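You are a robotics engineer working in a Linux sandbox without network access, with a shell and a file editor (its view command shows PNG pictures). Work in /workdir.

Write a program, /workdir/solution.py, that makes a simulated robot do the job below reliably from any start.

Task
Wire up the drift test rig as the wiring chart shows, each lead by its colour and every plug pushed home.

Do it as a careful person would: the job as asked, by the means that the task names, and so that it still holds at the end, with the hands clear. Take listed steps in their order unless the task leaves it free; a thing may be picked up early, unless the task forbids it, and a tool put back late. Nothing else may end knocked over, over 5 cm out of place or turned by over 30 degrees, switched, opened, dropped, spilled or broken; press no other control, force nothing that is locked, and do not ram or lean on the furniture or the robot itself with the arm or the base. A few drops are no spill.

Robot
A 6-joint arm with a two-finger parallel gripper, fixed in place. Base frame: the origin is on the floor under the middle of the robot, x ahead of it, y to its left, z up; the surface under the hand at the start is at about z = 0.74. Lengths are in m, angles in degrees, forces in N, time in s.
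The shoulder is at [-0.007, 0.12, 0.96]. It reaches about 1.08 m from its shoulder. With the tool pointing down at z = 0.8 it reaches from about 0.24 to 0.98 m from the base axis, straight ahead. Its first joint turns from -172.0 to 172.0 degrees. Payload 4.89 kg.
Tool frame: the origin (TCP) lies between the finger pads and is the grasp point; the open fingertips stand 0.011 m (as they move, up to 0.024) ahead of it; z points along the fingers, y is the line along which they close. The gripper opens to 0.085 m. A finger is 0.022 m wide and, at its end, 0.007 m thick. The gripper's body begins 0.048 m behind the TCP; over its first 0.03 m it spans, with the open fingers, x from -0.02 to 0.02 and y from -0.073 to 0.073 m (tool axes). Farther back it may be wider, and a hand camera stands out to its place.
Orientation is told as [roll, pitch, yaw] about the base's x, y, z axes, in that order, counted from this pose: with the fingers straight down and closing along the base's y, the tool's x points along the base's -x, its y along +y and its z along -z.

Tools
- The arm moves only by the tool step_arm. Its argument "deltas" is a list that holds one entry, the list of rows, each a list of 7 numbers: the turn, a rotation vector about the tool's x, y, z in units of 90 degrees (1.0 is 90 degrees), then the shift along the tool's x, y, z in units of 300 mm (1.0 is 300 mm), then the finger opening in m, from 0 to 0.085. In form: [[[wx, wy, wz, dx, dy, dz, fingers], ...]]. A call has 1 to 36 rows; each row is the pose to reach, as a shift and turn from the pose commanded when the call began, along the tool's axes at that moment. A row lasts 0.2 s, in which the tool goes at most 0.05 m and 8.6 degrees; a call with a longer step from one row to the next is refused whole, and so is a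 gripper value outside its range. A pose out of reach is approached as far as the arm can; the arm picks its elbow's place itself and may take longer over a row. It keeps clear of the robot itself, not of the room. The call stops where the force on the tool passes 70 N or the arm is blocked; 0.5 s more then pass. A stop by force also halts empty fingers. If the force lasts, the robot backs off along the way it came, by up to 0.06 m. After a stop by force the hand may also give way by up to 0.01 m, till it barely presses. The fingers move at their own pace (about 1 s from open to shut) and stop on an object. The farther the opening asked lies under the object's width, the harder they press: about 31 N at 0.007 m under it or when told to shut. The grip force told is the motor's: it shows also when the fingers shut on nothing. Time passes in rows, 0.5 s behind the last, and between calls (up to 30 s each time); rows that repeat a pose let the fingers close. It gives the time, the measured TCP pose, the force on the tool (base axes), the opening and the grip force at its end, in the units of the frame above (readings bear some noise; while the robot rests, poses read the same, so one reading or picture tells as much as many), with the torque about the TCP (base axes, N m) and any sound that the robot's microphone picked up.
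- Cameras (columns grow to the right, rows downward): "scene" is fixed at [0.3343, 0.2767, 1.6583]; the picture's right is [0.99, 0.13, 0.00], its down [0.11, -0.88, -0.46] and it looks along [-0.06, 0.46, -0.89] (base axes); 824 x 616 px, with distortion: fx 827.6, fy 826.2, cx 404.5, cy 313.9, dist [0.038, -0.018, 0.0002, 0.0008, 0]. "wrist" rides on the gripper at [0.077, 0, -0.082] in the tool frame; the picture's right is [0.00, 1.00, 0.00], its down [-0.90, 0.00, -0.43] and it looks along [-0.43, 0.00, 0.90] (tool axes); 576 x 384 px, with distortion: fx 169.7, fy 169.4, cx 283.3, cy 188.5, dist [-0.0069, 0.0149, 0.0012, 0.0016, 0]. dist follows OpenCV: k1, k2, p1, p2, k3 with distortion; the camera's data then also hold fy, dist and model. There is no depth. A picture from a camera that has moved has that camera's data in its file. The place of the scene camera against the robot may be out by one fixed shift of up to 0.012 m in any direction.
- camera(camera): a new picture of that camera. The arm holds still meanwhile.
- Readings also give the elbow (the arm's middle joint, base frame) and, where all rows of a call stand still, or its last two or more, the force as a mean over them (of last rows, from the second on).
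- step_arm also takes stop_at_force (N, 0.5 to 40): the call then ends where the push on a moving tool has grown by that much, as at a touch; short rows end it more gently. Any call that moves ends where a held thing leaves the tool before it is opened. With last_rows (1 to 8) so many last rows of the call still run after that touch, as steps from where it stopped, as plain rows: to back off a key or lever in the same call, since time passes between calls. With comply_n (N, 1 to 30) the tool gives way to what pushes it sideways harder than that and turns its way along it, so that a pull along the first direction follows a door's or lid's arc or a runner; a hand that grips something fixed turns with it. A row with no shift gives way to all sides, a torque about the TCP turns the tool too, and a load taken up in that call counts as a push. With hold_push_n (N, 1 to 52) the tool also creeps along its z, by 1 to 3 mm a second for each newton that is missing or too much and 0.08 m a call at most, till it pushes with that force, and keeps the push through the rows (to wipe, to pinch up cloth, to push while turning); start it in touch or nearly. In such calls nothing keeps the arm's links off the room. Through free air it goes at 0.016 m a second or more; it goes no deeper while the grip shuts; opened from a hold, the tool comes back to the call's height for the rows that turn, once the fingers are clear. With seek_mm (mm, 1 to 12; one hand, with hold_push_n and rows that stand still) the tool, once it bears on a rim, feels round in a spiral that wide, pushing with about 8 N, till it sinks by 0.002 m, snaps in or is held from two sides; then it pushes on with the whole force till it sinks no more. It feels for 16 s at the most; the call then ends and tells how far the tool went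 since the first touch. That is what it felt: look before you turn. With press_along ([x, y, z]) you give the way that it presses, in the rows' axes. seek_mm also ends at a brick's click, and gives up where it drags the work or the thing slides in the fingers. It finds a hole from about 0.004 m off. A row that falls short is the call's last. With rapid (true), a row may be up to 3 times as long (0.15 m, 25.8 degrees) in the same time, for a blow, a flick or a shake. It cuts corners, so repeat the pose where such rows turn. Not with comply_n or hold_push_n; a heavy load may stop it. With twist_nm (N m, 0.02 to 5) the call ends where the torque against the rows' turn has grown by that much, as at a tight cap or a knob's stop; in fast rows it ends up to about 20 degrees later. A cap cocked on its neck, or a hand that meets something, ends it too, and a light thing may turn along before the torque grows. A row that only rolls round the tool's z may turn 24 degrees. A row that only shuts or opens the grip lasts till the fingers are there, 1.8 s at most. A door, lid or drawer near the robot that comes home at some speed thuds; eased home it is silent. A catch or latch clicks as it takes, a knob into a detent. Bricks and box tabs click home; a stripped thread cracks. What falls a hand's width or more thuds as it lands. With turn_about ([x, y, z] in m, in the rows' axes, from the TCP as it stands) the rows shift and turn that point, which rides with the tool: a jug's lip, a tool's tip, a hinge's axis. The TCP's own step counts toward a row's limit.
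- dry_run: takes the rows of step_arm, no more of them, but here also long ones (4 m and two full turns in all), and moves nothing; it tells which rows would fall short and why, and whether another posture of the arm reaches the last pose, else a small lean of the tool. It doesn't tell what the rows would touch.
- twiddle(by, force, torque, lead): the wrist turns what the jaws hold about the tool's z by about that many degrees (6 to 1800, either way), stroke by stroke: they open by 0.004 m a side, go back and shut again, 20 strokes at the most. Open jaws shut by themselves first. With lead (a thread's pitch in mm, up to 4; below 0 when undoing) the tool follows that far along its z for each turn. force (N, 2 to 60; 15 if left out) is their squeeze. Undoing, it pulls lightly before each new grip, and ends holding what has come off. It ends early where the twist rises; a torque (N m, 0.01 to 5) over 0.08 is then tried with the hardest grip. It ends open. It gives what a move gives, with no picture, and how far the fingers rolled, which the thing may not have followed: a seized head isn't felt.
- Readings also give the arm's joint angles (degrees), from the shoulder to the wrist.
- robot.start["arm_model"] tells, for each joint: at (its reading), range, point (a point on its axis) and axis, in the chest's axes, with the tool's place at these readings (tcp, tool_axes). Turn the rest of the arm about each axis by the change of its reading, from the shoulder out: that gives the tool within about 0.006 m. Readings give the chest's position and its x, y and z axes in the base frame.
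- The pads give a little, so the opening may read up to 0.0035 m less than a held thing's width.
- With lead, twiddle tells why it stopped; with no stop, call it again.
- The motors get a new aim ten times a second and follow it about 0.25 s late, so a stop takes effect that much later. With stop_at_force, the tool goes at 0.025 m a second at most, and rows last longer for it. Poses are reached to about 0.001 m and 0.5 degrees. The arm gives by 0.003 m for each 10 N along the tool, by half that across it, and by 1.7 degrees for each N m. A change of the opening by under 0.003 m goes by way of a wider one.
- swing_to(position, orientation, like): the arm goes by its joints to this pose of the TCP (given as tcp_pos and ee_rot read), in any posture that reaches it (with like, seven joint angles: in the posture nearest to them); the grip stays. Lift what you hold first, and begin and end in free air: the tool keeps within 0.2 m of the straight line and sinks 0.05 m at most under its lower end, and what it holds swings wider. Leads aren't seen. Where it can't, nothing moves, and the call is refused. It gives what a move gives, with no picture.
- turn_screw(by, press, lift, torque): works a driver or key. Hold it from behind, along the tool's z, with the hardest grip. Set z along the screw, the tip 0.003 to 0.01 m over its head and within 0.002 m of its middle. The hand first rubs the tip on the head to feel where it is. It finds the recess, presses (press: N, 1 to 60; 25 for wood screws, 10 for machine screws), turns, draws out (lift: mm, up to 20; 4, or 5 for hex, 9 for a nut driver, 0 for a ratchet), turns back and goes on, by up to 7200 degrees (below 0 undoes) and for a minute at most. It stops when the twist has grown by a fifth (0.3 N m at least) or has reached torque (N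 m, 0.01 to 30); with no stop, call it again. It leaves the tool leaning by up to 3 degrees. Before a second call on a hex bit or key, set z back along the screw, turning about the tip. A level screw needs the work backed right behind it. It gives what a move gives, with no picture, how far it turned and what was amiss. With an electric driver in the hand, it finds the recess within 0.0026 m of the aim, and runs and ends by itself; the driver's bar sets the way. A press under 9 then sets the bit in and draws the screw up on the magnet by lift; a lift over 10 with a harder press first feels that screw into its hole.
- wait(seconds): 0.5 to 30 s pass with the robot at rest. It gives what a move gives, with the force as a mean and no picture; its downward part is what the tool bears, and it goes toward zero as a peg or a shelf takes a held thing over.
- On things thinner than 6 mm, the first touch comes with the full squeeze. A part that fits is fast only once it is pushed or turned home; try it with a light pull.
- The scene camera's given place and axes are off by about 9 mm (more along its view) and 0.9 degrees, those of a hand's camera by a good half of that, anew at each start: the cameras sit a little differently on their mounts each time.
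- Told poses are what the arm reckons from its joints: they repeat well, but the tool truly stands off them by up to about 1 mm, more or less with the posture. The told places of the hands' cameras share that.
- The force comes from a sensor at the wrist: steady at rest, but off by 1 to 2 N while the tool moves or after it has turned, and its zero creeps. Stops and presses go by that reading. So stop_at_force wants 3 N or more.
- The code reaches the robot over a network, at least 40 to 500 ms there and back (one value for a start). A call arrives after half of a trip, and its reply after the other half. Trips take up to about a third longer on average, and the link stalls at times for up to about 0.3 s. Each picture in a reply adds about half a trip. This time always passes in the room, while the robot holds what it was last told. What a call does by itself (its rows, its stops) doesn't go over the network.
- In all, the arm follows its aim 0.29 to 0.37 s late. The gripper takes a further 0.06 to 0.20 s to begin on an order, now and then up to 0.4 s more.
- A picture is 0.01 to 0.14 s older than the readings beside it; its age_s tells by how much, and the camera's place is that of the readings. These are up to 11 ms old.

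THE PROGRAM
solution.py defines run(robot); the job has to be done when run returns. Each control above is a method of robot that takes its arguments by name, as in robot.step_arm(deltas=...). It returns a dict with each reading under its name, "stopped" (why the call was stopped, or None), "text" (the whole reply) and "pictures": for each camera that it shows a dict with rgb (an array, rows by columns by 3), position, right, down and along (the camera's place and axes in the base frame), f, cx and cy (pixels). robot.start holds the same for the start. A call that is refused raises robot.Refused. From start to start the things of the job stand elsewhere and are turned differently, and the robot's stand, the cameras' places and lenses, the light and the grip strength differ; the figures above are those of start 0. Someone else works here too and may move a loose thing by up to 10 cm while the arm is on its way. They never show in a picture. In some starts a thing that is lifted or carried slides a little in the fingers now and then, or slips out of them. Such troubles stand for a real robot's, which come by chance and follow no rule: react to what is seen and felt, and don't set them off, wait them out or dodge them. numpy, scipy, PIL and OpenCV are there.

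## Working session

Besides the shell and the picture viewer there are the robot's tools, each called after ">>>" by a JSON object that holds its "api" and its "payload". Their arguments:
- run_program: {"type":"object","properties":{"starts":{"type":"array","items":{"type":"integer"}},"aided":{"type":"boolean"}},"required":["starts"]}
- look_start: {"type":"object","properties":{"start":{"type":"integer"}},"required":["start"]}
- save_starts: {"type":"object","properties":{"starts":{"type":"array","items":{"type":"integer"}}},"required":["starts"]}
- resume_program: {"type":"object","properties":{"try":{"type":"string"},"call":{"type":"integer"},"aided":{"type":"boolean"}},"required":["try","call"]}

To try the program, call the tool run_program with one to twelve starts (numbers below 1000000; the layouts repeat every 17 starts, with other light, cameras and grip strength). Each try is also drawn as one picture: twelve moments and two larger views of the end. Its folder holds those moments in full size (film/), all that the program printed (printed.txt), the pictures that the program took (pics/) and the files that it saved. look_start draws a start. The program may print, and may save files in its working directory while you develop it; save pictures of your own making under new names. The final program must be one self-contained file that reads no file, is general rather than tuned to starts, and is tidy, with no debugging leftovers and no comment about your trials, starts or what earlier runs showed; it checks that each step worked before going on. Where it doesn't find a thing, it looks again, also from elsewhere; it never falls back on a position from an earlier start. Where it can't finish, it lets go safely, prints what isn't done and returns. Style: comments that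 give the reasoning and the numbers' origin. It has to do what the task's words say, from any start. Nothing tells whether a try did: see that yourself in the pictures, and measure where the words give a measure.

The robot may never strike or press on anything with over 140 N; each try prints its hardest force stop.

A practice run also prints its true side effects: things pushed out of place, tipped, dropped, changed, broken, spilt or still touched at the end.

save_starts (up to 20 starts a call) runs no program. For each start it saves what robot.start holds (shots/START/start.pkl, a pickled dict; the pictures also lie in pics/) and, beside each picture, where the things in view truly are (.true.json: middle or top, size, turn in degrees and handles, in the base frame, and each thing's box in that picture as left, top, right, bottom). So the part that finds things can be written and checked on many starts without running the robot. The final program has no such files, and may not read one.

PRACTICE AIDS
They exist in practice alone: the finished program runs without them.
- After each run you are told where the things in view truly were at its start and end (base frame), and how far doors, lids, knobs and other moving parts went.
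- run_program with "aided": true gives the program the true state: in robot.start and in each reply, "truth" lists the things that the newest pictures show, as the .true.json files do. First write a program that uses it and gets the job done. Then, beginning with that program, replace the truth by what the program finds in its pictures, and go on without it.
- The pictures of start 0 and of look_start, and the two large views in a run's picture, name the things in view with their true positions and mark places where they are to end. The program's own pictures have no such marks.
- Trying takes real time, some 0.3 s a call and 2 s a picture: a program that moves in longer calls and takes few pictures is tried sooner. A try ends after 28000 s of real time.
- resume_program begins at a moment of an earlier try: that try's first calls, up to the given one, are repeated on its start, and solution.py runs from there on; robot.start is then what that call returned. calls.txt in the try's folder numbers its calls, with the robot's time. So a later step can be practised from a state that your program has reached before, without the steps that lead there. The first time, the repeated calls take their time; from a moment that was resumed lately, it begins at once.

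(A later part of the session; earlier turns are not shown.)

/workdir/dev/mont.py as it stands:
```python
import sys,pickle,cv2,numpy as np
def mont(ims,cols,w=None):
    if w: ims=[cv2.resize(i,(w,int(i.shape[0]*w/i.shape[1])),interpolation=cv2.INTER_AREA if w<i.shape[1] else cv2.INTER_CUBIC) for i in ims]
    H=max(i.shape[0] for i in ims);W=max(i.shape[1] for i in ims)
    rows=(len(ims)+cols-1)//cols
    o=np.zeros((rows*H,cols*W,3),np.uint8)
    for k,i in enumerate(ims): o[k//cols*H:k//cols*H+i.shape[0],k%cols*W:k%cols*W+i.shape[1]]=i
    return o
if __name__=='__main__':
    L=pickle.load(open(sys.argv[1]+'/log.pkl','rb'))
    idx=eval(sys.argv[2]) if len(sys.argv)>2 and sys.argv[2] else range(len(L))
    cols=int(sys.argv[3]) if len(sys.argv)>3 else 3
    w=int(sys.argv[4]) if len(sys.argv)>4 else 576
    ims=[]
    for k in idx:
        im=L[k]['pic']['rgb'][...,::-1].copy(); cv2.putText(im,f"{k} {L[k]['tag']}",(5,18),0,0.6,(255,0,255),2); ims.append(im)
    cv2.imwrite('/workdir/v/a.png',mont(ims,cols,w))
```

```bash
cd /workdir && cat src/d_plug.py src/e_plan.py
```

```text
# ---------------------------------------------------------------------------------------------
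# Finding plugs

# A plug's frame: the origin is the middle of its body, z runs along the pin.
Plug = namedtuple("Plug", "colour middle axes score")

# The rig's black parts as boxes (low corner, high corner): stick, display and trigger.
BLACK_PARTS = np.array([[(0.036, -0.034, TOP), (0.064, -0.006, 0.083)],
                        [(0.034, -0.207, TOP), (0.064, -0.076, TOP)],
                        [(0.034, -0.261, TOP), (0.068, -0.239, 0.070)]])
# With the row of devices and the plate under it.
RIG_SOLIDS = np.r_[BLACK_PARTS, [[(-0.021, -0.334, 0), (0.069, 0.018, TOP)],
                                 [(-0.027, -0.345, 0), (0.075, 0.029, 0.005)]]]


def corners(box):
    return grid(*np.transpose(box)).reshape(-1, 3)


def box_distance(points, boxes):
    """The distance of each point (first index) from each box (second); below 0 inside."""
    beyond = np.maximum(boxes[:, 0] - points[:, None], points[:, None] - boxes[:, 1])
    return np.linalg.norm(np.maximum(beyond, 0), axis=-1) + np.minimum(beyond.max(-1), 0)


def rig_clearance(points):
    """How far each point is from the bench and the rig."""
    return np.minimum(box_distance(points, RIG_SOLIDS).min(1), points[:, 2])


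def hand_boxes(opening):
    """The hand as boxes in the tool frame; the first two are the pads."""
    tip = PAD_CORNER[2] - 0.013 * (opening / OPEN) ** 2.5   # the fingers swing back as they open
    inner = opening / 2
    finger = [[(-0.011, inner, tip - 0.038), (0.011, inner + 0.007, tip)],
              [(-0.008, inner + 0.007, tip - 0.038), (0.008, inner + 0.015, tip - 0.004)],
              [(-0.020, inner - 0.002, -0.048), (0.020, inner + 0.034, tip - 0.036)]]
    boxes = [np.sort(np.multiply(box, (1, side, 1)), axis=0) for box in finger for side in (1, -1)]
    return np.array(boxes + [[(-0.020, -0.068, -0.078), (0.020, 0.068, -0.048)],    # palm
                             [(-0.040, -0.040, -0.170), (0.040, 0.040, -0.078)],    # body
                             [(-0.058, -0.058, -0.300), (0.058, 0.058, -0.170)],    # wrist
                             [(-0.058, -0.017, -0.113), (-0.040, 0.017, -0.074)],   # connector
                             [(0.040, -0.015, -0.113), (0.100, 0.015, -0.074)]])    # camera


class Sight(View):
    """A picture of the wrist camera with a map of each lead's colour; NaN where it can't tell."""

    def __init__(self, picture, mount, arm, white):
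        super().__init__(picture, mount, arm.origin, arm.frame)
        # The camera sets its exposure anew for each picture; the bench is scaled to mid grey.
        bench = grid(np.arange(-0.2, -0.03, 0.01), np.arange(-0.33, 0.1, 0.01), [0.0])
        greys = self.sample(self.rgb, bench).mean(-1)
        greys = greys[greys > 60]
        rgb = self.rgb / np.float32(white * (np.median(greys) / 125 if greys.size > 30 else 1))
        self.maps = {colour: likeness(rgb, colour) for colour in COLOURS}
        self.maps["black"][self.covered(corners(box) for box in BLACK_PARTS)] = np.nan
        hand = self.covered(arm.place + corners(box) @ arm.axes.T
                             for box in hand_boxes(arm.width)[:7])
        for image in self.maps.values():
            image[hand] = np.nan

    def covered(self, solids):
        mask = np.zeros(self.rgb.shape[:2], np.uint8)
        for points in solids:
            if ((points - self.eye) @ self.axes[:, 2]).min() > 0.01:
                cv2.fillConvexPoly(mask, cv2.convexHull(self.project(points).astype(np.int32)), 1)
        return cv2.dilate(mask, np.ones((5, 5), np.uint8)) > 0


def carve(sights, colour, points, least):
    """Those points that have the colour in every sight that shows them, and in two at least."""
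    shown = np.zeros(len(points))
    for sight in sights:
        value = sight.sample(sight.maps[colour], points)
        keep = ~(value < least)
        points, shown = points[keep], (shown + np.isfinite(value))[keep]
    return points[shown >= 2]


def thick_spots(sights, colour, points, count):
    """Places where all sights show a lump as thick as a plug: not a cable, not a wide patch."""
    points = carve(sights, colour, points, 0.35)
    ring = np.radians(np.arange(0, 360, 45))[:, None, None].astype(np.float32)
    total, shown = np.zeros((2, len(points)))
    for sight in sights:
        ray = unit(points - sight.eye.astype(np.float32))
        side = unit(np.cross(ray, sight.axes[:, 1].astype(np.float32)))
        spokes = np.cos(ring) * side + np.sin(ring) * np.cross(ray, side)
        inside = sight.sample(sight.maps[colour], points + 0.004 * spokes)
        outside = sight.sample(sight.maps[colour], points + 0.012 * spokes)
        lump = np.sort(inside, axis=0)[:4].mean(0) - np.fmax(outside[:4], outside[4:]).min(0)
        total += np.nan_to_num(lump)
        shown += np.isfinite(lump)
    score = total / (shown + 1)
    spots = []
    while len(spots) < count and score.max(initial=0) > 0.08:
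        spots.append(points[score.argmax()])
        score[np.linalg.norm(points - spots[-1], axis=1) < 0.017] = 0
    return spots


def plug_outline():
    """Points for testing a plug's outline: place, direction, radius and two faces' normals.

    An edge of the body, rounded by 1 mm, is on the outline where just one of its faces is seen.
    The relief and the first 10 mm of cable are round: they have no faces and are always on it.
    """
    core = np.array([HALF_WIDTH, HALF_WIDTH, HALF_LENGTH]) - 0.001
    rows = []
    for one, other, along, stations in ((X, Y, Z, (-0.008, -0.003, 0.003, 0.008)),
                                        (X, Z, Y, (-0.0038, 0.0038)), (Y, Z, X, (-0.0038, 0.0038))):
        for a, b, station in itertools.product((-1, 1), (-1, 1), stations):
            rows.append((core * (a * one + b * other) + station * along, along, 0.001,
                         a * one, b * other))
    for back, radius in ((0.004, 0.0035), (0.008, 0.003), (0.014, 0.002), (0.02, 0.002)):
        rows += [(-(HALF_LENGTH + back) * Z, a * Z, radius, 0 * Z, 0 * Z) for a in (-1, 1)]
    return [np.array(column, np.float32) for column in zip(*rows)]


OUTLINE = plug_outline()


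def outline_scores(sights, colour, middles, axes, gap, swell=0.0):
    """For many poses: along how much of the outline the colour drops from inside to outside.

    It is read gap pixels to either side. swell is how many pixels blur has widened the patch by.
    """
    place, along, radius, one, other = OUTLINE
    middles, axes = middles.astype(np.float32)[:, None], axes.astype(np.float32)
    pixels = np.float32(np.reshape([-gap, gap], (2, 1, 1)) + np.reshape(swell, (-1, 1)))
    # Black differs from the shaded bench by about a third of what the colours do.
    clear_drop = 0.28 if colour == "black" else 0.7
    total = weights = 1e-9
    for sight in sights:
        to_eye = (sight.eye.astype(np.float32) - middles) @ axes - place
        distance = np.linalg.norm(to_eye, axis=-1)
        normal = np.cross(along, to_eye)
        length = np.linalg.norm(normal, axis=-1) + 1e-9
        normal /= np.where((normal * (one + other)).sum(-1) < 0, -length, length)[..., None]
        offsets = np.maximum(radius + pixels * distance / sight.picture["f"], -abs(one).sum(-1))
        points = middles + (place + offsets[..., None] * normal) @ axes.swapaxes(1, 2)
        inside, outside = sight.sample(sight.maps[colour], points)
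        drop = np.tanh((inside - outside) / clear_drop)
        weight = ((to_eye * one).sum(-1) * (to_eye * other).sum(-1) <= 0) * length / distance
        total = total + (weight * np.nan_to_num(drop)).sum(-1)
        # What is hidden counts a little against a pose, or hiding its misfits would pay.
        weights = weights + (weight * np.where(np.isnan(drop), 0.25, 1.0)).sum(-1)
    return total / weights


def fit_plug(sights, colour, spot, random):
    """The best plug pose near a spot: try all attitudes, then close in by cross-entropy."""
    def close_in(middle, start_axes, spread, gaps):
        mean, cover = np.zeros(7), np.diag(np.repeat(spread, (3, 3, 1))) ** 2
        for gap in gaps:
            tried = random.multivariate_normal(mean, cover, 200)
            turned = start_axes @ Rotation.from_rotvec(tried[:, 3:6]).as_matrix()
            result = outline_scores(sights, colour, middle + tried[:, :3], turned, gap,
                                    np.clip(tried[:, 6], -0.5, 1.0))
            best = tried[np.argsort(-result)[:28]]
            cover = 0.3 * cover + 0.7 * (best - mean).T @ (best - mean) / len(best)
            mean = best.mean(0)
        return Plug(colour, middle + mean[:3],
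                    start_axes @ Rotation.from_rotvec(mean[3:6]).as_matrix(), result.max())

    middles = spot + random.normal(0, 0.002, (2500, 3))
    axes = Rotation.random(len(middles), random).as_matrix()
    scores = outline_scores(sights, colour, middles, axes, 2.5)
    # The body alone fits either way round, so three starts at least 40 degrees apart are followed.
    rough = []
    for _ in range(3):
        k = scores.argmax()
        rough.append(close_in(middles[k], axes[k], (0.002, 0.2, 0.1), (2.5, 2.0, 2.0, 1.5, 1.5)))
        scores[axes[:, :, 2] @ axes[k, :, 2] > 0.77] = -1
    plug = max(rough, key=lambda found: found.score)
    plug = close_in(plug.middle, plug.axes, (0.0008, 0.1, 0.3), [1.5] * 3 + [1.0] * 9)
    return plug._replace(score=plug.score * solidity(sights, plug))


def solidity(sights, plug):
    """The share of the plug's body that has its colour; none if it would lie inside the rig."""
    inner = grid(*[(-0.003, 0.003)] * 2, (-0.008, -0.003, 0.003, 0.008)).reshape(-1, 3)
    inner = plug.middle + inner @ plug.axes.T
    seen = np.array([sight.sample(sight.maps[plug.colour], inner) for sight in sights])
    if np.isfinite(seen).sum() < 1.5 * len(inner) or rig_clearance(inner).min() < -0.001:
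        return 0.0
    return np.nanmean(ramp(seen, 0.1, 0.3))


def find_plugs(sights, colour, low, high):
    """Plugs fitted to the five thickest spots of a colour within a box, the surest first."""
    points = grid(*[np.arange(a, b, 0.004, dtype=np.float32) for a, b in zip(low, high)])
    random = np.random.default_rng(0)
    fits = [fit_plug(sights, colour, spot, random)
            for spot in thick_spots(sights, colour, points.reshape(-1, 3), 5)]
    plugs = []
    for plug in sorted(fits, key=lambda found: -found.score):
        if all(np.linalg.norm(plug.middle - other.middle) > 0.011 for other in plugs):
            plugs.append(plug)
    return plugs


def seating_gap(sights, colour, socket):
    """How far the plug's body stands over the device at a socket, or None if none is there."""
    ticks = (-0.001, 0, 0.001)
    poses = grid(ticks, ticks, np.arange(0, 0.012, 0.0004), range(0, 90, 15), (-0.6, 0.3))
    poses = poses.reshape(-1, 5)
    axes = Rotation.from_euler("z", poses[:, 3:4], degrees=True).as_matrix() @ DOWN
    scores = outline_scores(sights, colour, SOCKETS[socket] + HALF_LENGTH * Z + poses[:, :3],
                            axes, 1.5, poses[:, 4])
    DEBUG("seating", scores.max(), poses[scores.argmax()])
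    return poses[scores > scores.max() - 0.03, 2].mean() if scores.max() > 0.33 else None


# ---------------------------------------------------------------------------------------------
# Choosing a grip

# slant is the angle from the tool's z to the pin, toward the camera.
Grip = namedtuple("Grip", "plug place axes opening slant cost")

# Beyond this lean the camera (plugging in) or the wrist (picking up) comes too near the bench.
MOST_LEAN = 56
WALL = 0.19   # y of the wall left of the bench; the rig is screwed down, so this doesn't change
ARCHES = np.array([[(-0.035, -0.33, 0.0), (0.035, 0.02, 0.15)]])   # where plugged-in leads stand


def hand_points(opening):
    """Points on the hand's boxes, and how much room each needs beyond what the pads need."""
    boxes = hand_boxes(opening)
    points = [grid(*np.linspace(low, high, 4).T).reshape(-1, 3) for low, high in boxes]
    room = [0.0] * 4 + [0.002] * 2 + [0.005] * (len(boxes) - 6)
    return np.concatenate(points), np.repeat(room, 64)


def clearance(hand, place, axes, chart):
    """The hand's least spare room against bench, rig, wall and chart (origin, yaw)."""
    points = place + hand[0] @ axes.T
    ahead, aside, up = ((points - chart[0]) @ turn(Z, chart[1])).T
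    lean = np.radians(CHART_LEAN)
    to_chart = np.max([up * np.sin(lean) - ahead * np.cos(lean), abs(aside) - CHART_HALF_WIDTH,
                       up - CHART_HEIGHT], axis=0)
    # Wall and chart are known less well, and the stick and the trigger must not be touched.
    shunned = np.min([to_chart, WALL - points[:, 1],
                      box_distance(points, BLACK_PARTS[::2]).min(1)], axis=0)
    return (np.minimum(rig_clearance(points), shunned - 0.008) - hand[1]).min()


def clutter_near(sights, plug):
    """Points, 2.5 mm apart, on the leads round a plug, without the plug and its cable's start."""
    ticks = np.arange(-0.06, 0.06, 0.0025)
    points = grid(plug.middle[0] + ticks, plug.middle[1] + ticks,
                  np.arange(0.002, plug.middle[2] + 0.06, 0.0025)).reshape(-1, 3)
    points = np.concatenate([carve(sights, colour, points, 0.65 if colour == "black" else 0.5)
                             for colour in COLOURS])
    local = (points - plug.middle) @ plug.axes
    behind = np.maximum(-local[:, 2] - HALF_LENGTH - RELIEF, 0)
    own = (np.hypot(local[:, 0], local[:, 1]) < 0.0095 + 0.3 * behind) & (local[:, 2] < 0.025)
    # Carving leaves a roof over the plug: what all sights show within its outline is its own.
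    size = np.array([HALF_WIDTH, HALF_WIDTH, HALF_LENGTH]) + 0.001
    body = plug.middle + corners([-size - RELIEF * Z, size]) @ plug.axes.T
    own |= np.all([sight.sample(np.float32(sight.covered([body])), points) != 0
                   for sight in sights], axis=0)
    return points[~own & (rig_clearance(points) > 0.0015)]


def settled(plug):
    """A plug that lies on the bench lies flat on one face, which is surer than its fit."""
    pin = plug.axes[:, 2].copy()
    if plug.middle[2] > HALF_WIDTH + 0.003 or abs(pin[2]) > 0.15:
        return plug
    if abs(pin[2]) < 0.05:
        pin = unit(pin * (1, 1, 0))
    side = unit(np.cross(Z, pin))
    height = HALF_WIDTH + HALF_LENGTH * abs(pin[2])
    return plug._replace(middle=np.r_[plug.middle[:2], height],
                         axes=np.column_stack([np.cross(side, pin), side, pin]))


def grip_choices():
    """Ways to pinch a plug as (cost, roll, slant, skew, depth, opening), the best first.

    roll is round the pin, from a face; shutting fingers square a plug that is rolled or skewed.
    depth is how far the pads' corner reaches past the plug's axis; the bench allows 4.5 mm.
    A slant over MOST_LEAN can't plug in and only serves to lay the plug down better.
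    """
    choices = []
    for roll, slant, skew, depth, opening in itertools.product(
            range(0, 360, 15), (25, 32, 40, 48, 55, 75, 90, 105), (0, -5, 5, -10, 10),
            (0.0065, 0.0045, 0.0025), (0.024, 0.018)):
        cost = ((wrap(4 * roll) / 100) ** 2 + abs(slant - 40) / 20 + 8 * (slant > MOST_LEAN)
                + (skew / 9) ** 2 + ((0.0065 - depth) / 0.003) ** 2 + (opening < 0.02))
        choices.append((cost, roll, slant, skew, depth, opening))
    return sorted(choices)


GRIP_CHOICES = grip_choices()


def plan_grip(arm, plug, clutter, chart, most_twist):
    """The cheapest grip that keeps the hand clear, within that turn of the wrist, or None."""
    plug = settled(plug)
    hands = {opening: hand_points(opening) for opening in {choice[5] for choice in GRIP_CHOICES}}
    best = None
    for cost, roll, slant, skew, depth, opening in GRIP_CHOICES:
        if best and cost >= best.cost:
            break
        side = plug.axes @ turn(Z, roll) @ turn(X, skew)
        axes = side @ turn(Y, -slant)
        if -axes[2, 2] < np.cos(np.radians(MOST_LEAN)):
            continue
        # The pads' other corner stays 3 mm behind the plug's face, which has to meet the device.
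        behind = 0.003 + 0.022 * np.sin(np.radians(slant))
        place = plug.middle + side @ (-depth, 0, HALF_LENGTH - behind) - axes @ PAD_CORNER
        if (clearance(hands[opening], place, axes, chart) < 0.001 or not arm.reaches(place, axes)
                or abs(arm.joints(place, axes)[6] - arm.last_joint) > most_twist):
            continue
        # The hand's bulk should keep out of where the plugged-in leads stand.
        bulk = place + hands[opening][0][6 * 64:] @ axes.T
        cost += 4 * ramp(box_distance(bulk, ARCHES).min(), 0.0, -0.025)
        boxes = hand_boxes(opening)
        boxes[0, 0, 1] = boxes[1, 1, 1] = 0.0   # with the space that the pads sweep
        near = ramp(box_distance((clutter - place) @ axes, boxes), 0.003, 0.0)
        # 10 mm of cable is about 10 points. What the pads would pinch or land on counts most.
        cost += 1.2 * np.sqrt(near[:, :2].max(1).sum() + 0.2 * near[:, 2:].max(1).sum())
        if best is None or cost < best.cost:
            best = Grip(plug, place, axes, opening, slant, cost)
    return best


def lies_open(sights, plugs):
    """Whether a sight shows a lead's colour from plug to plug: then no other lies across it."""
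    for sight in sights:
        _, patches = cv2.connectedComponents(np.uint8(sight.maps[plugs[0].colour] > 0.2))
        ends = sight.sample(np.float32(patches), np.array([plug.middle for plug in plugs]))
        if len(ends) == 2 and ends[0] == ends[1] > 0:
            return True
    return False


def outskirts(plug):
    """A plug's middle, and about where its cable runs: straight back for 0.1 m to the bend."""
    return plug.middle - np.outer((0.0, 0.05, 0.1), plug.axes[:, 2])
```

```bash
cd /workdir && cat dev/build.sh dev/hook.py dev/sum.sh dev/common.py; ls runs | tail -20
```

```text
#!/bin/bash
# build.sh -> dev build (logs out.txt, log.pkl, cal.pkl); build.sh final -> clean file
cd /workdir
if [ "$1" = final ]; then cat src/*.py | grep -v '^ *DEBUG(' > solution.py; else cat src/*.py $1 dev/hook.py > solution.py; fi
python3 -m py_compile solution.py && wc -l solution.py

import pickle as _pk, builtins as _bi, time as _tm, sys as _sys
_out=open('out.txt','w')
def print(*a): _bi.print(*a,file=_out,flush=True)
np.set_printoptions(precision=4,suppress=True,linewidth=200)
class _Proxy:
    def __init__(s,r): s._r=r; s.log=[]; s.n=0; s.last=r.start; s.pics=0
    def __getattr__(s,k):
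        f=getattr(s._r,k)
        if k in('start','Refused'): return f
        def g(**kw):
            o=f(**kw); s.n+=1
            fr=_sys._getframe(1); names=[]
            while fr and fr.f_code.co_name!='run' and len(names)<6: names.append(fr.f_code.co_name); fr=fr.f_back
            tag='<'.join(n for n in names if n not in('go','shift','<listcomp>','picture','view'))
            if k=='camera':
                c=kw['camera']; s.log.append(dict(tag=tag[:30],cam=c,pic=o['pictures'][c],n=s.n,truth=o.get('truth'),o={a:b for a,b in s.last.items() if a not in('pictures','truth')}))
                print(f'   . #{s.n} pic {len(s.log)-1} {c} {tag}')
            else:
                s.last=o
                odd={a:b for a,b in o.items() if a not in ['stopped','text','time_s','tcp_pos','ee_rot','contact_force','wrist_torque','gripper_width','finger_force','joint angles','elbow',"joints allow a turn about the tool's z of",'chest position','chest axes','truth','pictures','mean force'] and not a.startswith('stopped')}
                print(f"   {'!' if odd or o['stopped'] else '.'} #{s.n} t={o['time_s']} {tag}",o['tcp_pos'],o['ee_rot'],'F',o['contact_force'],'w',o['gripper_width'],o['finger_force'],'q7',o['joint angles'][6],(o['stopped'] or '')[:70],odd or '')
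            return o
        return g
_run=run
def run(robot):
    p=_Proxy(robot); t=_tm.time()
    try: _run(p)
    finally:
        print('real',round(_tm.time()-t),'cpu',round(_tm.process_time())); _pk.dump(p.log,open('log.pkl','wb'))
_job=[None]
def _fmt(x):
    if isinstance(x,list): return '['+'; '.join(map(_fmt,x))+']'
    if isinstance(x,Plug): return f"{x.colour} {x.score:.2f} {(x.middle*1000).round(1)} d{x.axes[:,2].round(2)} f{x.axes[:,0].round(2)}"
    if isinstance(x,Grip): return f"cost {x.cost:.1f} slant {x.slant} op {x.opening} att {attitude_angles(x.axes).round(0)}"
    return str(x)
def DEBUG(*a):
    if isinstance(a[0],Job):
        _job[0]=a[0]; _pk.dump((a[1],a[2],a[0].mount,a[0].white),open('cal.pkl','wb')); print('  > cal',*a[1:],a[0].mount); return
    if callable(a[0]): a[0](*a[1:]); return
    j=_job[0]; extra=''
    if a[0] in('held','hover','press') and j.arm.reading.get('truth') and j.held:
        T=[((t['centre']-j.arm.origin)@j.arm.frame,t['tilt']) for t in j.arm.reading['truth'] if t['name']==j.held.colour+' plug']
        s=np.radians(j.held.slant); c=j.arm.place+j.arm.axes@(j.held.tip-np.array([np.sin(s),0,np.cos(s)])*(PIN[j.held.colour]+0.033)/2)
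        if T: t=min(T,key=lambda t:np.linalg.norm(t[0]-c)); extra=f"true-belief {((t[0]-c)*1000).round(1)} tilt {t[1]}"
    print('  >',*map(_fmt,a),extra)
#!/bin/bash
# short account of runs
for d in /workdir/runs/$1; do echo "== $(basename $d)"; grep -v '^   \.\|^  > \(plugs\|grips\|press\|seating\|buried\|held\|ranked\|colour\)\|^chart' $d/out.txt | grep -v "{'heard': 'snap'}" | sed 's/the \(.*\) plug is home in /OK \1 /; s/  > hover .*true-belief/ hov/; s/  > gap \(.\) \(......\).*/gap\1=\2/' | cut -c1-${2:-230} | awk '/^(OK| hov|gap)/{printf "%s; ",$0; n=1; next}{if(n)print ""; n=0; print}'; done
import pickle,json,time,sys,glob; sys.path.insert(0,'/workdir/dev')
from mont import mont
for f in sorted(glob.glob('/workdir/src/*.py')): exec(open(f).read())
DEBUG=lambda *a:None
np.set_printoptions(precision=3,suppress=True,linewidth=200)
class _R: pass
_r=_R(); _r.start=pickle.load(open('/workdir/shots/0/start.pkl','rb'))
def fake_arm(l,o,y):
    a=Arm(_r); a.reading=l['o']; a.origin=o; a.frame=turn(Z,y); return a
def draw(s,plugs,scale=1):
    im=cv2.resize(s.rgb.astype(np.uint8)[...,::-1],None,fx=scale,fy=scale,interpolation=cv2.INTER_CUBIC)
    for p in plugs:
        C=corners([(-.006,-.006,-.011),(.006,.006,.011)]); C=np.r_[C,[[0,0,0.011],[0,0,0.011+PIN[p.colour]]]]
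        uv=((s.project(p.middle+C@p.axes.T)+0.5)*scale-0.5)
        for i,j in [(i,j) for i in range(8) for j in range(i) if bin(i^j).count('1')==1]+[(8,9)]:
            cv2.line(im,tuple((uv[i]*16).astype(int)),tuple((uv[j]*16).astype(int)),(0,255,0),1,cv2.LINE_AA,4)
    return im
def crop(s,p,r=30,scale=4):
    im=cv2.copyMakeBorder(draw(s,[p],scale),*[r*scale]*4,0); c=np.clip(s.project(p.middle),0,(575,383)); x,y=(c*scale).astype(int)
    return im[y:y+2*r*scale,x:x+2*r*scale]
def load(run_):
    run_=glob.glob(f'/workdir/runs/{run_}')[0]
    L=pickle.load(open(run_+'/log.pkl','rb')); o,y,m,*w=pickle.load(open(run_+'/cal.pkl','rb')); w=w[0] if w else np.ones(3)
    return L,(lambda k: Sight(L[k]['pic'],m,fake_arm(L[k],o,y),w)),fake_arm(L[0],o,y),w
def groups(L,word):
    out=[]
    for k,l in enumerate(L):
        if word in l['tag']:
            n=4 if 'bench' in word else 3
            if out and out[-1][-1]==k-1 and len(out[-1])<n: out[-1].append(k)
            else: out.append([k])
    return out
def truths(L,ks,a):
    T={}
    for k in ks:
        for t in L[k]['truth'] or []:
            if 'plug' in t['name']: T[t['name'][:-5],tuple(np.round(t['centre'],3))]=t
    return [(c,(np.array(t['centre'])-a.origin)@a.frame,t) for (c,_),t in T.items()]
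006_start11
006_start13
006_start16
006_start23
006_start27
006_start3
006_start4
006_start9
007_start0
008_start1
008_start2
008_start3
008_start4
009_start2
010_start0
010_start1
010_start11
010_start14
010_start5
010_start6
```

```bash
cd /workdir && dev/sum.sh '010*' 200 | cut -c1-900; grep -n "hover\|press\|snap\|home" runs/010_start5/out.txt | cut -c1-210 | head -70
```

```text
== 010_start0
  > cal [0.3057 0.8321 0.7398] 45.03584035675631 [8, 8, 8, 6, 5] [-0.0005 -0.0011 -0.      0.007   0.0015 -0.0014]
 hov [-0.8  0.1 -1.4] tilt 1; OK yellow logger 2; gap3=0.0011;  hov [-0.9 -0.4 -1.6] tilt 1; OK yellow stick jig Y;  hov [-0.2 -0.4 -1.3] tilt 1; OK black power supply 5 V; gap7=0.0010;  hov [-0.9  0.1  0.7] tilt 3; OK black logger 5 V;  hov [-0.5 -0.6 -2. ] tilt 1; 
  > caught [[ 2.3945 -4.1098  2.05  ]; [3.1137 3.9437 2.3   ]; [ 2.8213 -0.122   2.39  ]] 
OK red stick jig X; gap0=0.0043;  hov [1.2 0.5 0.3] tilt 4; OK red logger 1;  hov [ 1.4 -0.2 -0.2] tilt 1; OK blue trigger jig OUT; gap6=0.0019;  hov [ 2.2 -1.1 -1.1] tilt 4;  hov [ 3.1 -0.9 -1.5] tilt 4;  hov [ 1.3 -0.2 -1.2] tilt 5; OK blue logger 3; gap0=0.0076; 
the red plug is not seen home in stick jig X
gap1=0.0013; gap2=0.0013; gap3=0.0014; gap2=0.0012; 
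trying again: the fingers shut to 0.016 m, not on a plug's flats
OK red stick jig X; gap0=0.0017; gap1=0.0015; gap2=0.0015; gap3=0.0016; gap4=0.0018; gap5=0.0012; gap6=0.0017; gap7=0.0008; 
done: all eight plugs are home, as the chart shows
real 821 cpu 49
== 010_start1
  > cal [0.4473 0.8319 0.7402] 44.91773597460616 [8, 8, 8, 6, 7] [-0.0031  0.0019  0.0045  0.0006  0.0034 -0.0079]
 hov [-0.5 -0.3 -1.8] tilt 1; OK red logger 1; gap2=0.0012;  hov [ 0.1 -0.8 -2.1] tilt 2; OK red stick jig X;  hov [-0.1  0.5 -1.4] tilt 0; OK blue trigger jig OUT; gap6=0.0023;  hov [ 0.3 -0.4 -1.6] tilt 0; OK blue logger 3;  hov [ 1.   0.3 -2.4] tilt 3;  hov [ 1.6  0.4 -2.5] tilt 6;  hov [-0.3 -0.4 -2.1] tilt 2; OK yellow stick jig Y; gap1=0.0012;  hov [-0.6 -0.2 -1.1] tilt 1; OK yellow logger 2;  hov [ 0.3 -0.4 -2.4] tilt 1;  hov [ 1.5  0.5 -2.7] tilt 5;  hov [-1.   0.4 -2.7] tilt 3;  hov [ 2.6  0.1 -1.3] tilt 12;  hov [ 1.  -1.7 -2.3] tilt 5;  hov [ 1.1  2.7 -2.8] tilt 6;  hov [ 0.1 -1.7 -2.1] tilt 2; OK black power supply 5 V; gap7=0.0008;  hov [ 1.  -0.5 -0.6] tilt 2; OK black logger 5 V; gap0=0.0021; gap1=0.0014; gap2=0.0013; gap3=0.0011; gap4=0.0013; gap5=0.0011; gap6=0.0021; gap7=0.0006; 
done: all eight plugs are home, as the chart shows
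real 714 cpu 37
== 010_start11
  > cal [0.4473 0.7604 0.7399] 45.01585620026669 [8, 8, 8, 6, 7] [-0.0014  0.0061 -0.0015 -0.0026 -0.0034  0.0114]
   ! #36 t=67.9 insert<plug_in<work [0.52, 0.6595, 0.8352] [0.0, -39.8, 45.0] F [0.5, -0.2, 1.3] w 0.0125 31.4 q7 0.5 stopped in row 3: the force on the tool changed by as much as was aske 
 hov [ 2.5  2.5 -7.2] tilt 8; 
   ! #37 t=70.4 press<insert<plug_in<work [0.5195, 0.659, 0.8348] [0.1, -40.6, 45.0] F [-0.6, 0.1, 1.6] w 0.0125 32.8 q7 0.5 stopped in row 8: the force on the tool changed by as much as was aske 
   ! #40 t=73.6 insert<plug_in<work [0.52, 0.6589, 0.833] [0.0, -44.5, 45.0] F [-0.5, -0.1, 0.0] w 0.0125 31.9 q7 0.4 stopped in row 3: the force on the tool changed by as much as was aske 
 hov [ 4.6  2.2 -6.6] tilt 9; 
   ! #41 t=76.0 press<insert<plug_in<work [0.5202, 0.6587, 0.8326] [0.1, -45.3, 45.0] F [0.5, -0.6, 0.9] w 0.0125 31.9 q7 0.4 stopped in row 8: the force on the tool changed by as much as was aske 
   ! #44 t=79.5 insert<plug_in<work [0.5205, 0.6596, 0.8363] [-0.3, -36.0, 45.3] F [-0.2, 0.2, 0.7] w 0.0125 31.3 q7 0.3 stopped in row 3: the force on the tool changed by as much as was aske 
 hov [ 1.6  2.1 -6.6] tilt 8;  hov [ 5.1  1.6 -5.7] tilt 10; 
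   ! #59 t=98.7 insert<plug_in<work [0.522, 0.6575, 0.8338] [0.1, -42.2, 45.0] F [-0.4, 0.0, 0.9] w 0.0125 32.0 q7 0.3 stopped in row 3: the force on the tool changed by as much as was aske 
 hov [ 2.9 -0.5 -6.8] tilt 7; 
   ! #60 t=101.2 press<insert<plug_in<work [0.5217, 0.6567, 0.8336] [0.3, -43.0, 44.9] F [-0.5, -1.1, 0.7] w 0.0125 32.0 q7 0.3 stopped in row 8: the force on the tool changed by as much as was aske 
   ! #63 t=104.7 insert<plug_in<work [0.5185, 0.6605, 0.8341] [0.0, -42.1, 45.1] F [0.3, 0.1, 0.4] w 0.0125 31.7 q7 0.5 stopped in row 3: the force on the tool changed by as much as was aske 
 hov [ 4.   4.3 -6.9] tilt 7; 
   ! #64 t=107.4 press<insert<plug_in<work [0.5177, 0.6598, 0.8338] [0.1, -43.0, 45.1] F [-0.8, -0.5, 1.5] w 0.0125 31.9 q7 0.5 stopped in row 8: the force on the tool changed by as much as was aske 
   ! #67 t=110.8 insert<plug_in<work [0.5219, 0.6575, 0.8346] [-0.2, -38.1, 45.2] F [0.2, -1.1, 0.4] w 0.0125 32.2 q7 0.1 stopped in row 3: the force on the tool changed by as much as was aske 
 hov [ 1.9 -0.5 -6.9] tilt 6; 
   ! #72 t=117.8 insert<plug_in<work [0.5191, 0.661, 0.8356] [0.1, -38.3, 45.0] F [0.0, 0.0, 1.4] w 0.0125 31.5 q7 0.6 stopped in row 3: the force on the tool changed by as much as was aske 
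 hov [ 1.3  3.6 -7.1] tilt 5; 
   ! #73 t=120.3 press<insert<plug_in<work [0.5189, 0.6605, 0.8354] [0.2, -39.0, 45.0] F [-0.5, -0.6, 1.3] w 0.0125 31.9 q7 0.5 stopped in row 8: the force on the tool changed by as much as was aske 
trying again: the yellow plug does not go into logger 2
 hov [ 0.1 -0.  -2.5] tilt 2; OK red logger 1; gap2=0.0011;  hov [ 1.9 -0.8 -0.4] tilt 2; OK red stick jig X;  hov [ 0.3  0.6 -0.4] tilt 0; OK yellow stick jig Y; gap1=0.0010;  hov [ 2.2  0.2 -1.4] tilt 4;  hov [ 3.5 -0.2 -0.8] tilt 8;  hov [ 0.9 -0.5 -1.3] tilt 1; OK yellow logger 2;  hov [ 0.6  0.1 -0.3] tilt 0; OK blue trigger jig OUT; gap6=0.0024;  hov [ 1.8 -0.4 -1.2] tilt 1; OK blue logger 3;  hov [ 0.4 -0.1 -1.9] tilt 2;  hov [ 1.7  0.4 -1.8] tilt 4;  hov [-0.8  0.1 -2.4] tilt 4;  hov [ 3.5  0.  -2.5] tilt 8;  hov [ 0.5 -2.2 -3.4] tilt 2;  hov [ 1.5  2.3 -4.1] tilt 2;  hov [-1.4 -2.3 -3.4] tilt 4;  hov [-0.6  1.7 -3.8] tilt 4; 
trying again: the black plug does not go into logger 5 V
 hov [ 0.3 -0.4 -1.2] tilt 1; OK black power supply 5 V; gap7=0.0010;  hov [0.5 0.  0.1] tilt 0; OK black logger 5 V; gap0=0.0018; gap1=0.0013; gap2=0.0010; gap3=0.0012; gap4=0.0012; gap5=0.0004; gap6=0.0016; gap7=0.0007; 
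done: all eight plugs are home, as the chart shows
real 1017 cpu 49
== 010_start14
  > cal [0.4825 0.796  0.7402] 44.9614465311733 [8, 7, 7, 6, 4] [ 0.0011 -0.0028  0.0079  0.0009 -0.0032  0.0094]
 hov [ 0.7 -0.8 -2.2] tilt 1; OK blue trigger jig OUT; gap6=0.0018;  hov [ 1.2  0.1 -1.5] tilt 0; OK blue logger 3;  hov [ 0.6 -0.8 -2.1] tilt 1; OK red logger 1; gap2=0.0009;  hov [ 1.   0.3 -1. ] tilt 1; OK red stick jig X;  hov [ 2.1 -0.  -3. ] tilt 3;  hov [ 2.4 -0.3 -2.3] tilt 7;  hov [ 0.4 -0.2 -2.1] tilt 1; OK yellow stick jig Y; gap1=0.0011;  hov [ 1.9  0.  -0.6] tilt 2;  hov [ 2.8 -0.6 -0.7] tilt 5;  hov [ 0.8  0.2 -1.4] tilt 3; OK yellow logger 2;  hov [ 0.8 -0.4 -1.3] tilt 1; OK black logger 5 V; gap5=0.0018;  hov [ 2.1  0.5 -1. ] tilt 2; OK black power supply 5 V; gap0=0.0022; gap1=0.0012; gap2=0.0011; gap3=0.0014; gap4=0.0015; gap5=0.0008; gap6=0.0020; gap7=0.0010; 
done: all eight plugs are home, as the chart shows
real 606 cpu 36
== 010_start5
  > cal [0.4827 0.7257 0.7396] 45.05950099601458 [8, 8, 8, 6, 7] [-0.0012  0.0018 -0.0061 -0.0053 -0.0027 -0.0034]
 hov [ 1.5  0.3 -1.8] tilt 4;  hov [ 2.1 -0.6 -1.3] tilt 8;  hov [ 0.6 -0.1 -1.3] tilt 0; OK yellow logger 2; gap3=0.0015;  hov [ 1.1 -1.  -0.2] tilt 2;  hov [ 1.8 -1.2 -0.3] tilt 5;  hov [-0.2 -0.1  0.3] tilt 3;  hov [ 2.5 -0.4  0.4] tilt 9;  hov [ 1.9 -2.5 -0.5] tilt 3;  hov [ 1.1  1.5 -0.5] tilt 3;  hov [ 0.4 -2.9 -0.1] tilt 1;  hov [-0.1  1.5 -0.8] tilt 1; OK yellow stick jig Y;  hov [ 0.3 -0.2 -1.6] tilt 0; OK red stick jig X; gap0=0.0019;  hov [ 0.4  0.1 -1.6] tilt 3; OK red logger 1;  hov [ 0.6 -0.6 -0.7] tilt 1; OK blue trigger jig OUT; gap6=0.0027;  hov [ 0.7 -0.6 -1.3] tilt 1; OK blue logger 3;  hov [ 0.8 -0.2 -0.8] tilt 1; OK black logger 5 V; gap5=0.0003;  hov [-1.1 -0.9  0.7] tilt 3; OK black power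 supply 5 V; gap0=0.0016; gap1=0.0018; gap2=0.0016; gap3=0.0015; gap4=0.0017; gap5=0.0005; gap6=0.0022; gap7=0.0006; 
done: all eight plugs are home, as the chart shows
real 751 cpu 36
== 010_start6
  > cal [0.3409 0.798  0.7409] 44.96766680523584 [8, 8, 8, 6, 6] [-0.      0.0003 -0.0003  0.0007 -0.0024  0.0023]
 hov [ 0.4 -0.9 -2. ] tilt 1; OK red logger 1; gap2=0.0011;  hov [ 1.  -0.7 -1.9] tilt 1;  hov [ 2.5 -1.  -1.7] tilt 5;  hov [ 0.3 -0.1 -1.6] tilt 2; OK red stick jig X;  hov [-0.3 -0.4 -2.6] tilt 4; OK blue trigger jig OUT; gap6=0.0024;  hov [ 0.9 -0.  -2.8] tilt 1; OK blue logger 3;  hov [ 0.6 -0.8 -2.6] tilt 1; OK yellow logger 2; gap3=0.0013;  hov [ 1.2 -1.5 -2.6] tilt 3;  hov [ 2.6 -1.3 -2.2] tilt 7;  hov [-0.5 -1.  -2.3] tilt 2; OK yellow stick jig Y;  hov [ 0.5 -0.5 -1.7] tilt 1;  hov [ 1.6 -0.1 -2.3] tilt 3;  hov [-0.6 -0.7 -2.3] tilt 5; OK black power supply 5 V; gap7=0.0011;  hov [ 1.1 -0.7 -0.7] tilt 1; OK black logger 5 V; gap0=0.0025; gap1=0.0020; gap2=0.0015; gap3=0.0014; gap4=0.0017; gap5=0.0006; gap6=0.0023; gap7=0.0007; 
done: all eight plugs are home, as the chart shows
real 684 cpu 39
55:  > hover [-0.0005 -0.001   0.0027] [0.0712 0.4949 0.    ] true-belief [ 1.5  0.3 -1.8] tilt 4
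56:   . #37 t=78.5 press<insert<plug_in<work [0.5564, 0.6237, 0.829] [0.4, -40.2, 45.2] F [-1.4, -0.9, 10.4] w 0.012 30.9 q7 -3.4  
57:  > press [-0.0003 -0.1238  0.0008] [-1.626   0.3552 10.4   ] true-belief [ 0.8 -0.5 -0.9] tilt 4
63:  > hover [ 0.0004 -0.0016  0.0031] [ 0.4247  0.4238 -0.3   ] true-belief [ 2.1 -0.6 -1.3] tilt 8
64:   . #43 t=87.2 press<insert<plug_in<work [0.5566, 0.6236, 0.8278] [-0.2, -44.7, 45.0] F [-1.8, -3.3, 10.5] w 0.012 30.7 q7 -2.9  
65:  > press [ 0.0003 -0.1245  0.001 ] [-3.6073 -1.0569 10.5   ] true-belief [ 2.4 -0.6 -1.1] tilt 8
71:  > hover [ 0.0005 -0.0007  0.0032] [ 0.5657 -0.0006  0.5   ] true-belief [ 0.6 -0.1 -1.3] tilt 0
72:   . #49 t=96.1 press<insert<plug_in<work [0.5562, 0.6255, 0.8267] [0.3, -36.1, 45.0] F [-3.5, 1.5, 3.6] w 0.012 30.3 q7 -3.1  
73:  > press [ 0.0004 -0.1225 -0.0032] [-1.4105  3.537   3.6   ] true-belief [ 0.  -0.4 -0.9] tilt 1
74:   ! #50 t=100.2 press<push_home<seat<insert [0.556, 0.6255, 0.8172] [0.1, -36.7, 45.2] F [-5.3, 0.6, 16.4] w 0.012 30.9 q7 -3.2  {'heard': 'snap'}
75:  > press [ 0.0007 -0.1225 -0.0125] [-3.3191  4.1754 16.4   ] true-belief [-0.1 -0.5 -0.6] tilt 1
76:the yellow plug is home in logger 2
111:  > hover [ 0.     -0.0005  0.0031] [-0.1416 -0.1413 -0.5   ] true-belief [ 1.1 -1.  -0.2] tilt 2
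112:   . #76 t=141.9 press<insert<plug_in<work [0.4941, 0.6853, 0.8272] [-0.4, -48.6, 45.5] F [-0.8, -1.0, 9.6] w 0.012 30.9 q7 2.3  
113:  > press [ 0.0003 -0.0367  0.0002] [-1.2729 -0.1401  9.6   ] true-belief [ 0.4 -0.1 -0.3] tilt 3
119:  > hover [-0.      0.0005  0.0022] [-0.3541 -0.4946 -0.2   ] true-belief [ 1.8 -1.2 -0.3] tilt 5
120:   . #82 t=150.6 press<insert<plug_in<work [0.4934, 0.6857, 0.8256] [0.1, -52.5, 45.2] F [-0.7, -0.4, 9.4] w 0.012 30.2 q7 2.4  
121:  > press [ 0.0002 -0.0356 -0.0001] [-0.7776  0.2129  9.4   ] true-belief [ 1.9 -1.  -0. ] tilt 6
127:  > hover [-0.      0.0002  0.0026] [-0.6365 -0.07    0.4   ] true-belief [-0.2 -0.1  0.3] tilt 3
128:   . #88 t=159.5 press<insert<plug_in<work [0.4939, 0.6865, 0.8278] [0.4, -44.7, 44.9] F [1.2, 2.9, 5.8] w 0.012 30.3 q7 2.9  
129:  > press [ 0.0009 -0.0353 -0.0008] [2.9004 1.1991 5.8   ] true-belief [-0.8 -0.6 -0.3] tilt 2
135:  > hover [-0.0008 -0.0004  0.0035] [ 0.   0.  -0.5] true-belief [ 2.5 -0.4  0.4] tilt 9
136:   . #94 t=168.6 press<insert<plug_in<work [0.493, 0.6847, 0.824] [-0.1, -56.6, 44.7] F [-0.2, -0.9, 7.4] w 0.012 30.5 q7 2.6  
137:  > press [-0.0006 -0.0364 -0.0009] [-0.7783 -0.4942  7.4   ] true-belief [ 2.7 -0.3  0.7] tilt 10
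143:  > hover [-0.0001  0.0004  0.0033] [-0.4948  0.2126  0.7   ] true-belief [ 1.9 -2.5 -0.5] tilt 3
144:   . #100 t=177.5 press<insert<plug_in<work [0.4949, 0.6845, 0.8263] [0.0, -50.3, 45.1] F [-0.3, -0.7, 7.9] w 0.012 30.9 q7 2.5  
145:  > press [ 0.0002 -0.0355  0.0001] [-0.7074 -0.2821  7.9   ] true-belief [ 1.8 -2.7 -0.2] tilt 3
151:  > hover [ 0.0001 -0.0002  0.0034] [0.7779 0.0699 0.3   ] true-belief [ 1.1  1.5 -0.5] tilt 3
152:   . #106 t=186.2 press<insert<plug_in<work [0.4921, 0.6865, 0.8258] [-0.2, -50.4, 45.1] F [-0.5, -3.1, 7.6] w 0.012 31.1 q7 2.7  
153:  > press [-0.0002 -0.0366 -0.0005] [-2.5475 -1.8358  7.6   ] true-belief [ 1.6  2.  -0.6] tilt 4
159:  > hover [0.0002 0.0007 0.003 ] [ 0.07   -0.6365  0.9   ] true-belief [ 0.4 -2.9 -0.1] tilt 1
160:   . #112 t=195.0 press<insert<plug_in<work [0.495, 0.6844, 0.8277] [-0.3, -46.7, 45.3] F [-0.8, -0.9, 7.4] w 0.012 30.4 q7 2.5  
161:  > press [ 0.0002 -0.0358 -0.    ] [-1.2022 -0.0695  7.4   ] true-belief [ 0.5 -2.4 -0.1] tilt 1
167:  > hover [0.0004 0.0006 0.0037] [ 0.2125  0.3533 -0.2   ] true-belief [-0.1  1.5 -0.8] tilt 1
168:   . #118 t=203.7 press<insert<plug_in<work [0.4934, 0.6873, 0.8248] [-0.3, -46.0, 45.1] F [1.6, -1.8, 2.8] w 0.012 30.2 q7 2.9  
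169:  > press [ 0.0006 -0.0371 -0.0031] [-0.1439 -2.404   2.8   ] true-belief [-0.2  1.7 -0. ] tilt 1
170:   ! #119 t=207.8 press<push_home<seat<insert [0.4931, 0.687, 0.8143] [-0.2, -46.8, 45.0] F [1.7, -3.6, 13.8] w 0.012 30.7 q7 3.0  {'heard': 'snap'}
171:  > press [ 0.0008 -0.037  -0.0133] [-1.3474 -3.7463 13.8   ] true-belief [-0.   1.7  0.2] tilt 1
172:   . #120 t=209.6 press<push_home<seat<insert [0.493, 0.6869, 0.8142] [0.0, -47.1, 44.9] F [-0.8, -5.9, 21.0] w 0.012 30.7 q7 3.0  
173:  > press [ 0.0009 -0.0369 -0.0133] [-4.7414 -3.6013 21.    ] true-belief [0.  1.6 0.2] tilt 1
174:the yellow plug is home in stick jig Y
215:  > hover [ 0.0009 -0.0006  0.0035] [0.0708 0.0706 0.    ] true-belief [ 0.3 -0.2 -1.6] tilt 0
216:   . #150 t=267.0 press<insert<plug_in<work [0.4686, 0.7118, 0.8249] [0.0, -40.1, 44.9] F [-2.3, -0.7, 3.6] w 0.012 31.0 q7 5.6  
217:  > press [ 0.0001  0.0002 -0.0031] [-2.1201  1.1336  3.6   ] true-belief [ 0.4 -0.1 -1.1] tilt 1
218:   ! #151 t=271.1 press<push_home<seat<insert [0.4682, 0.7116, 0.8152] [-0.1, -40.8, 44.9] F [-4.5, -2.2, 16.8] w 0.012 30.3 q7 5.5  {'heard': 'snap'}
219:  > press [ 0.0002  0.0002 -0.0125] [-4.7359  1.6313 16.8   ] true-belief [ 0.6 -0.2 -0.6] tilt 1
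220:the red plug is home in stick jig X
256:  > hover [-0.     -0.0007  0.0034] [-0.0699  0.7779 -0.4   ] true-belief [ 0.4  0.1 -1.6] tilt 3
257:   . #178 t=310.8 press<insert<plug_in<work [0.5273, 0.6481, 0.8225] [0.4, -47.7, 44.7] F [-2.0, -1.2, 3.1] w 0.012 31.1 q7 -0.2  
258:  > press [-0.0006 -0.0862 -0.0033] [-2.2622  0.568   3.1   ] true-belief [ 0.3 -0.6 -0.9] tilt 2
259:   ! #179 t=314.9 press<push_home<seat<insert [0.5272, 0.6482, 0.8131] [0.3, -48.7, 44.7] F [-4.1, -1.0, 16.5] w 0.012 31.0 q7 -0.2  {'heard': 'snap'}
260:  > press [ 0.0001 -0.0861 -0.0123] [-3.604   2.1958 16.5   ] true-belief [ 0.  -0.7 -0.9] tilt 2
261:the red plug is home in logger 1
300:  > hover [0.0011 0.0004 0.0036] [-0.0711 -0.3535 -0.1   ] true-belief [ 0.6 -0.6 -0.7] tilt 1
301:   . #209 t=372.3 press<insert<plug_in<work [0.6458, 0.5364, 0.8246] [-0.2, -39.6, 45.6] F [-3.0, -0.2, 3.0] w 0.012 30.3 q7 -12.3  
302:  > press [ 0.0004 -0.2491 -0.0035] [-2.2607  1.9822  3.    ] true-belief [ 0.4 -0.5 -0.6] tilt 1
303:   ! #210 t=376.2 press<push_home<seat<insert [0.6453, 0.5358, 0.8149] [-0.2, -40.3, 45.6] F [-4.6, -2.1, 15.4] w 0.012 31.1 q7 -12.3  {'heard': 'snap'}
304:  > press [ 0.0002 -0.2491 -0.013 ] [-4.7358  1.7727 15.4   ] true-belief [ 1.  -0.5 -0.1] tilt 0
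305:   . #211 t=377.8 press<push_home<seat<insert [0.6452, 0.5356, 0.8147] [-0.3, -40.7, 45.7] F [-5.5, -2.0, 22.0] w 0.012 31.1 q7 -12.3  
306:  > press [ 0.0003 -0.2493 -0.0131] [-5.3007  2.4804 22.    ] true-belief [ 1.  -0.4 -1.1] tilt 0
307:the blue plug is home in trigger jig OUT
343:  > hover [0.0003 0.0004 0.0022] [-0.6371 -0.6357 -0.1   ] true-belief [ 0.7 -0.6 -1.3] tilt 1
344:   . #238 t=415.8 press<insert<plug_in<work [0.5811, 0.6001, 0.8226] [0.3, -47.7, 45.1] F [-0.5, 2.7, 2.9] w 0.012 31.8 q7 -5.1  
345:  > press [-0.0004 -0.1581 -0.0043] [1.558  2.2611 2.9   ] true-belief [ 0.7 -0.2 -0.8] tilt 0
346:   ! #239 t=419.6 press<push_home<seat<insert [0.5809, 0.6, 0.8142] [0.2, -48.3, 45.2] F [-3.3, -1.4, 17.0] w 0.012 31.3 q7 -5.1  {'heard': 'snap'}
347:  > press [-0.0002 -0.1581 -0.0125] [-3.322  1.347 17.   ] true-belief [ 0.7 -0.2 -0.6] tilt 0
348:the blue plug is home in logger 3
385:  > hover [-0.0006  0.0001  0.0029] [-0.0708 -0.0706 -0.4   ] true-belief [ 0.8 -0.2 -0.8] tilt 1
386:   . #269 t=474.0 press<insert<plug_in<work [0.6063, 0.5739, 0.8201] [0.0, -40.2, 45.4] F [-0.5, 0.0, 5.2] w 0.012 30.1 q7 -8.3  
387:  > press [-0.0003 -0.1945 -0.0026] [-0.3532  0.3539  5.2   ] true-belief [ 0.6 -0.6 -0.3] tilt 1
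```

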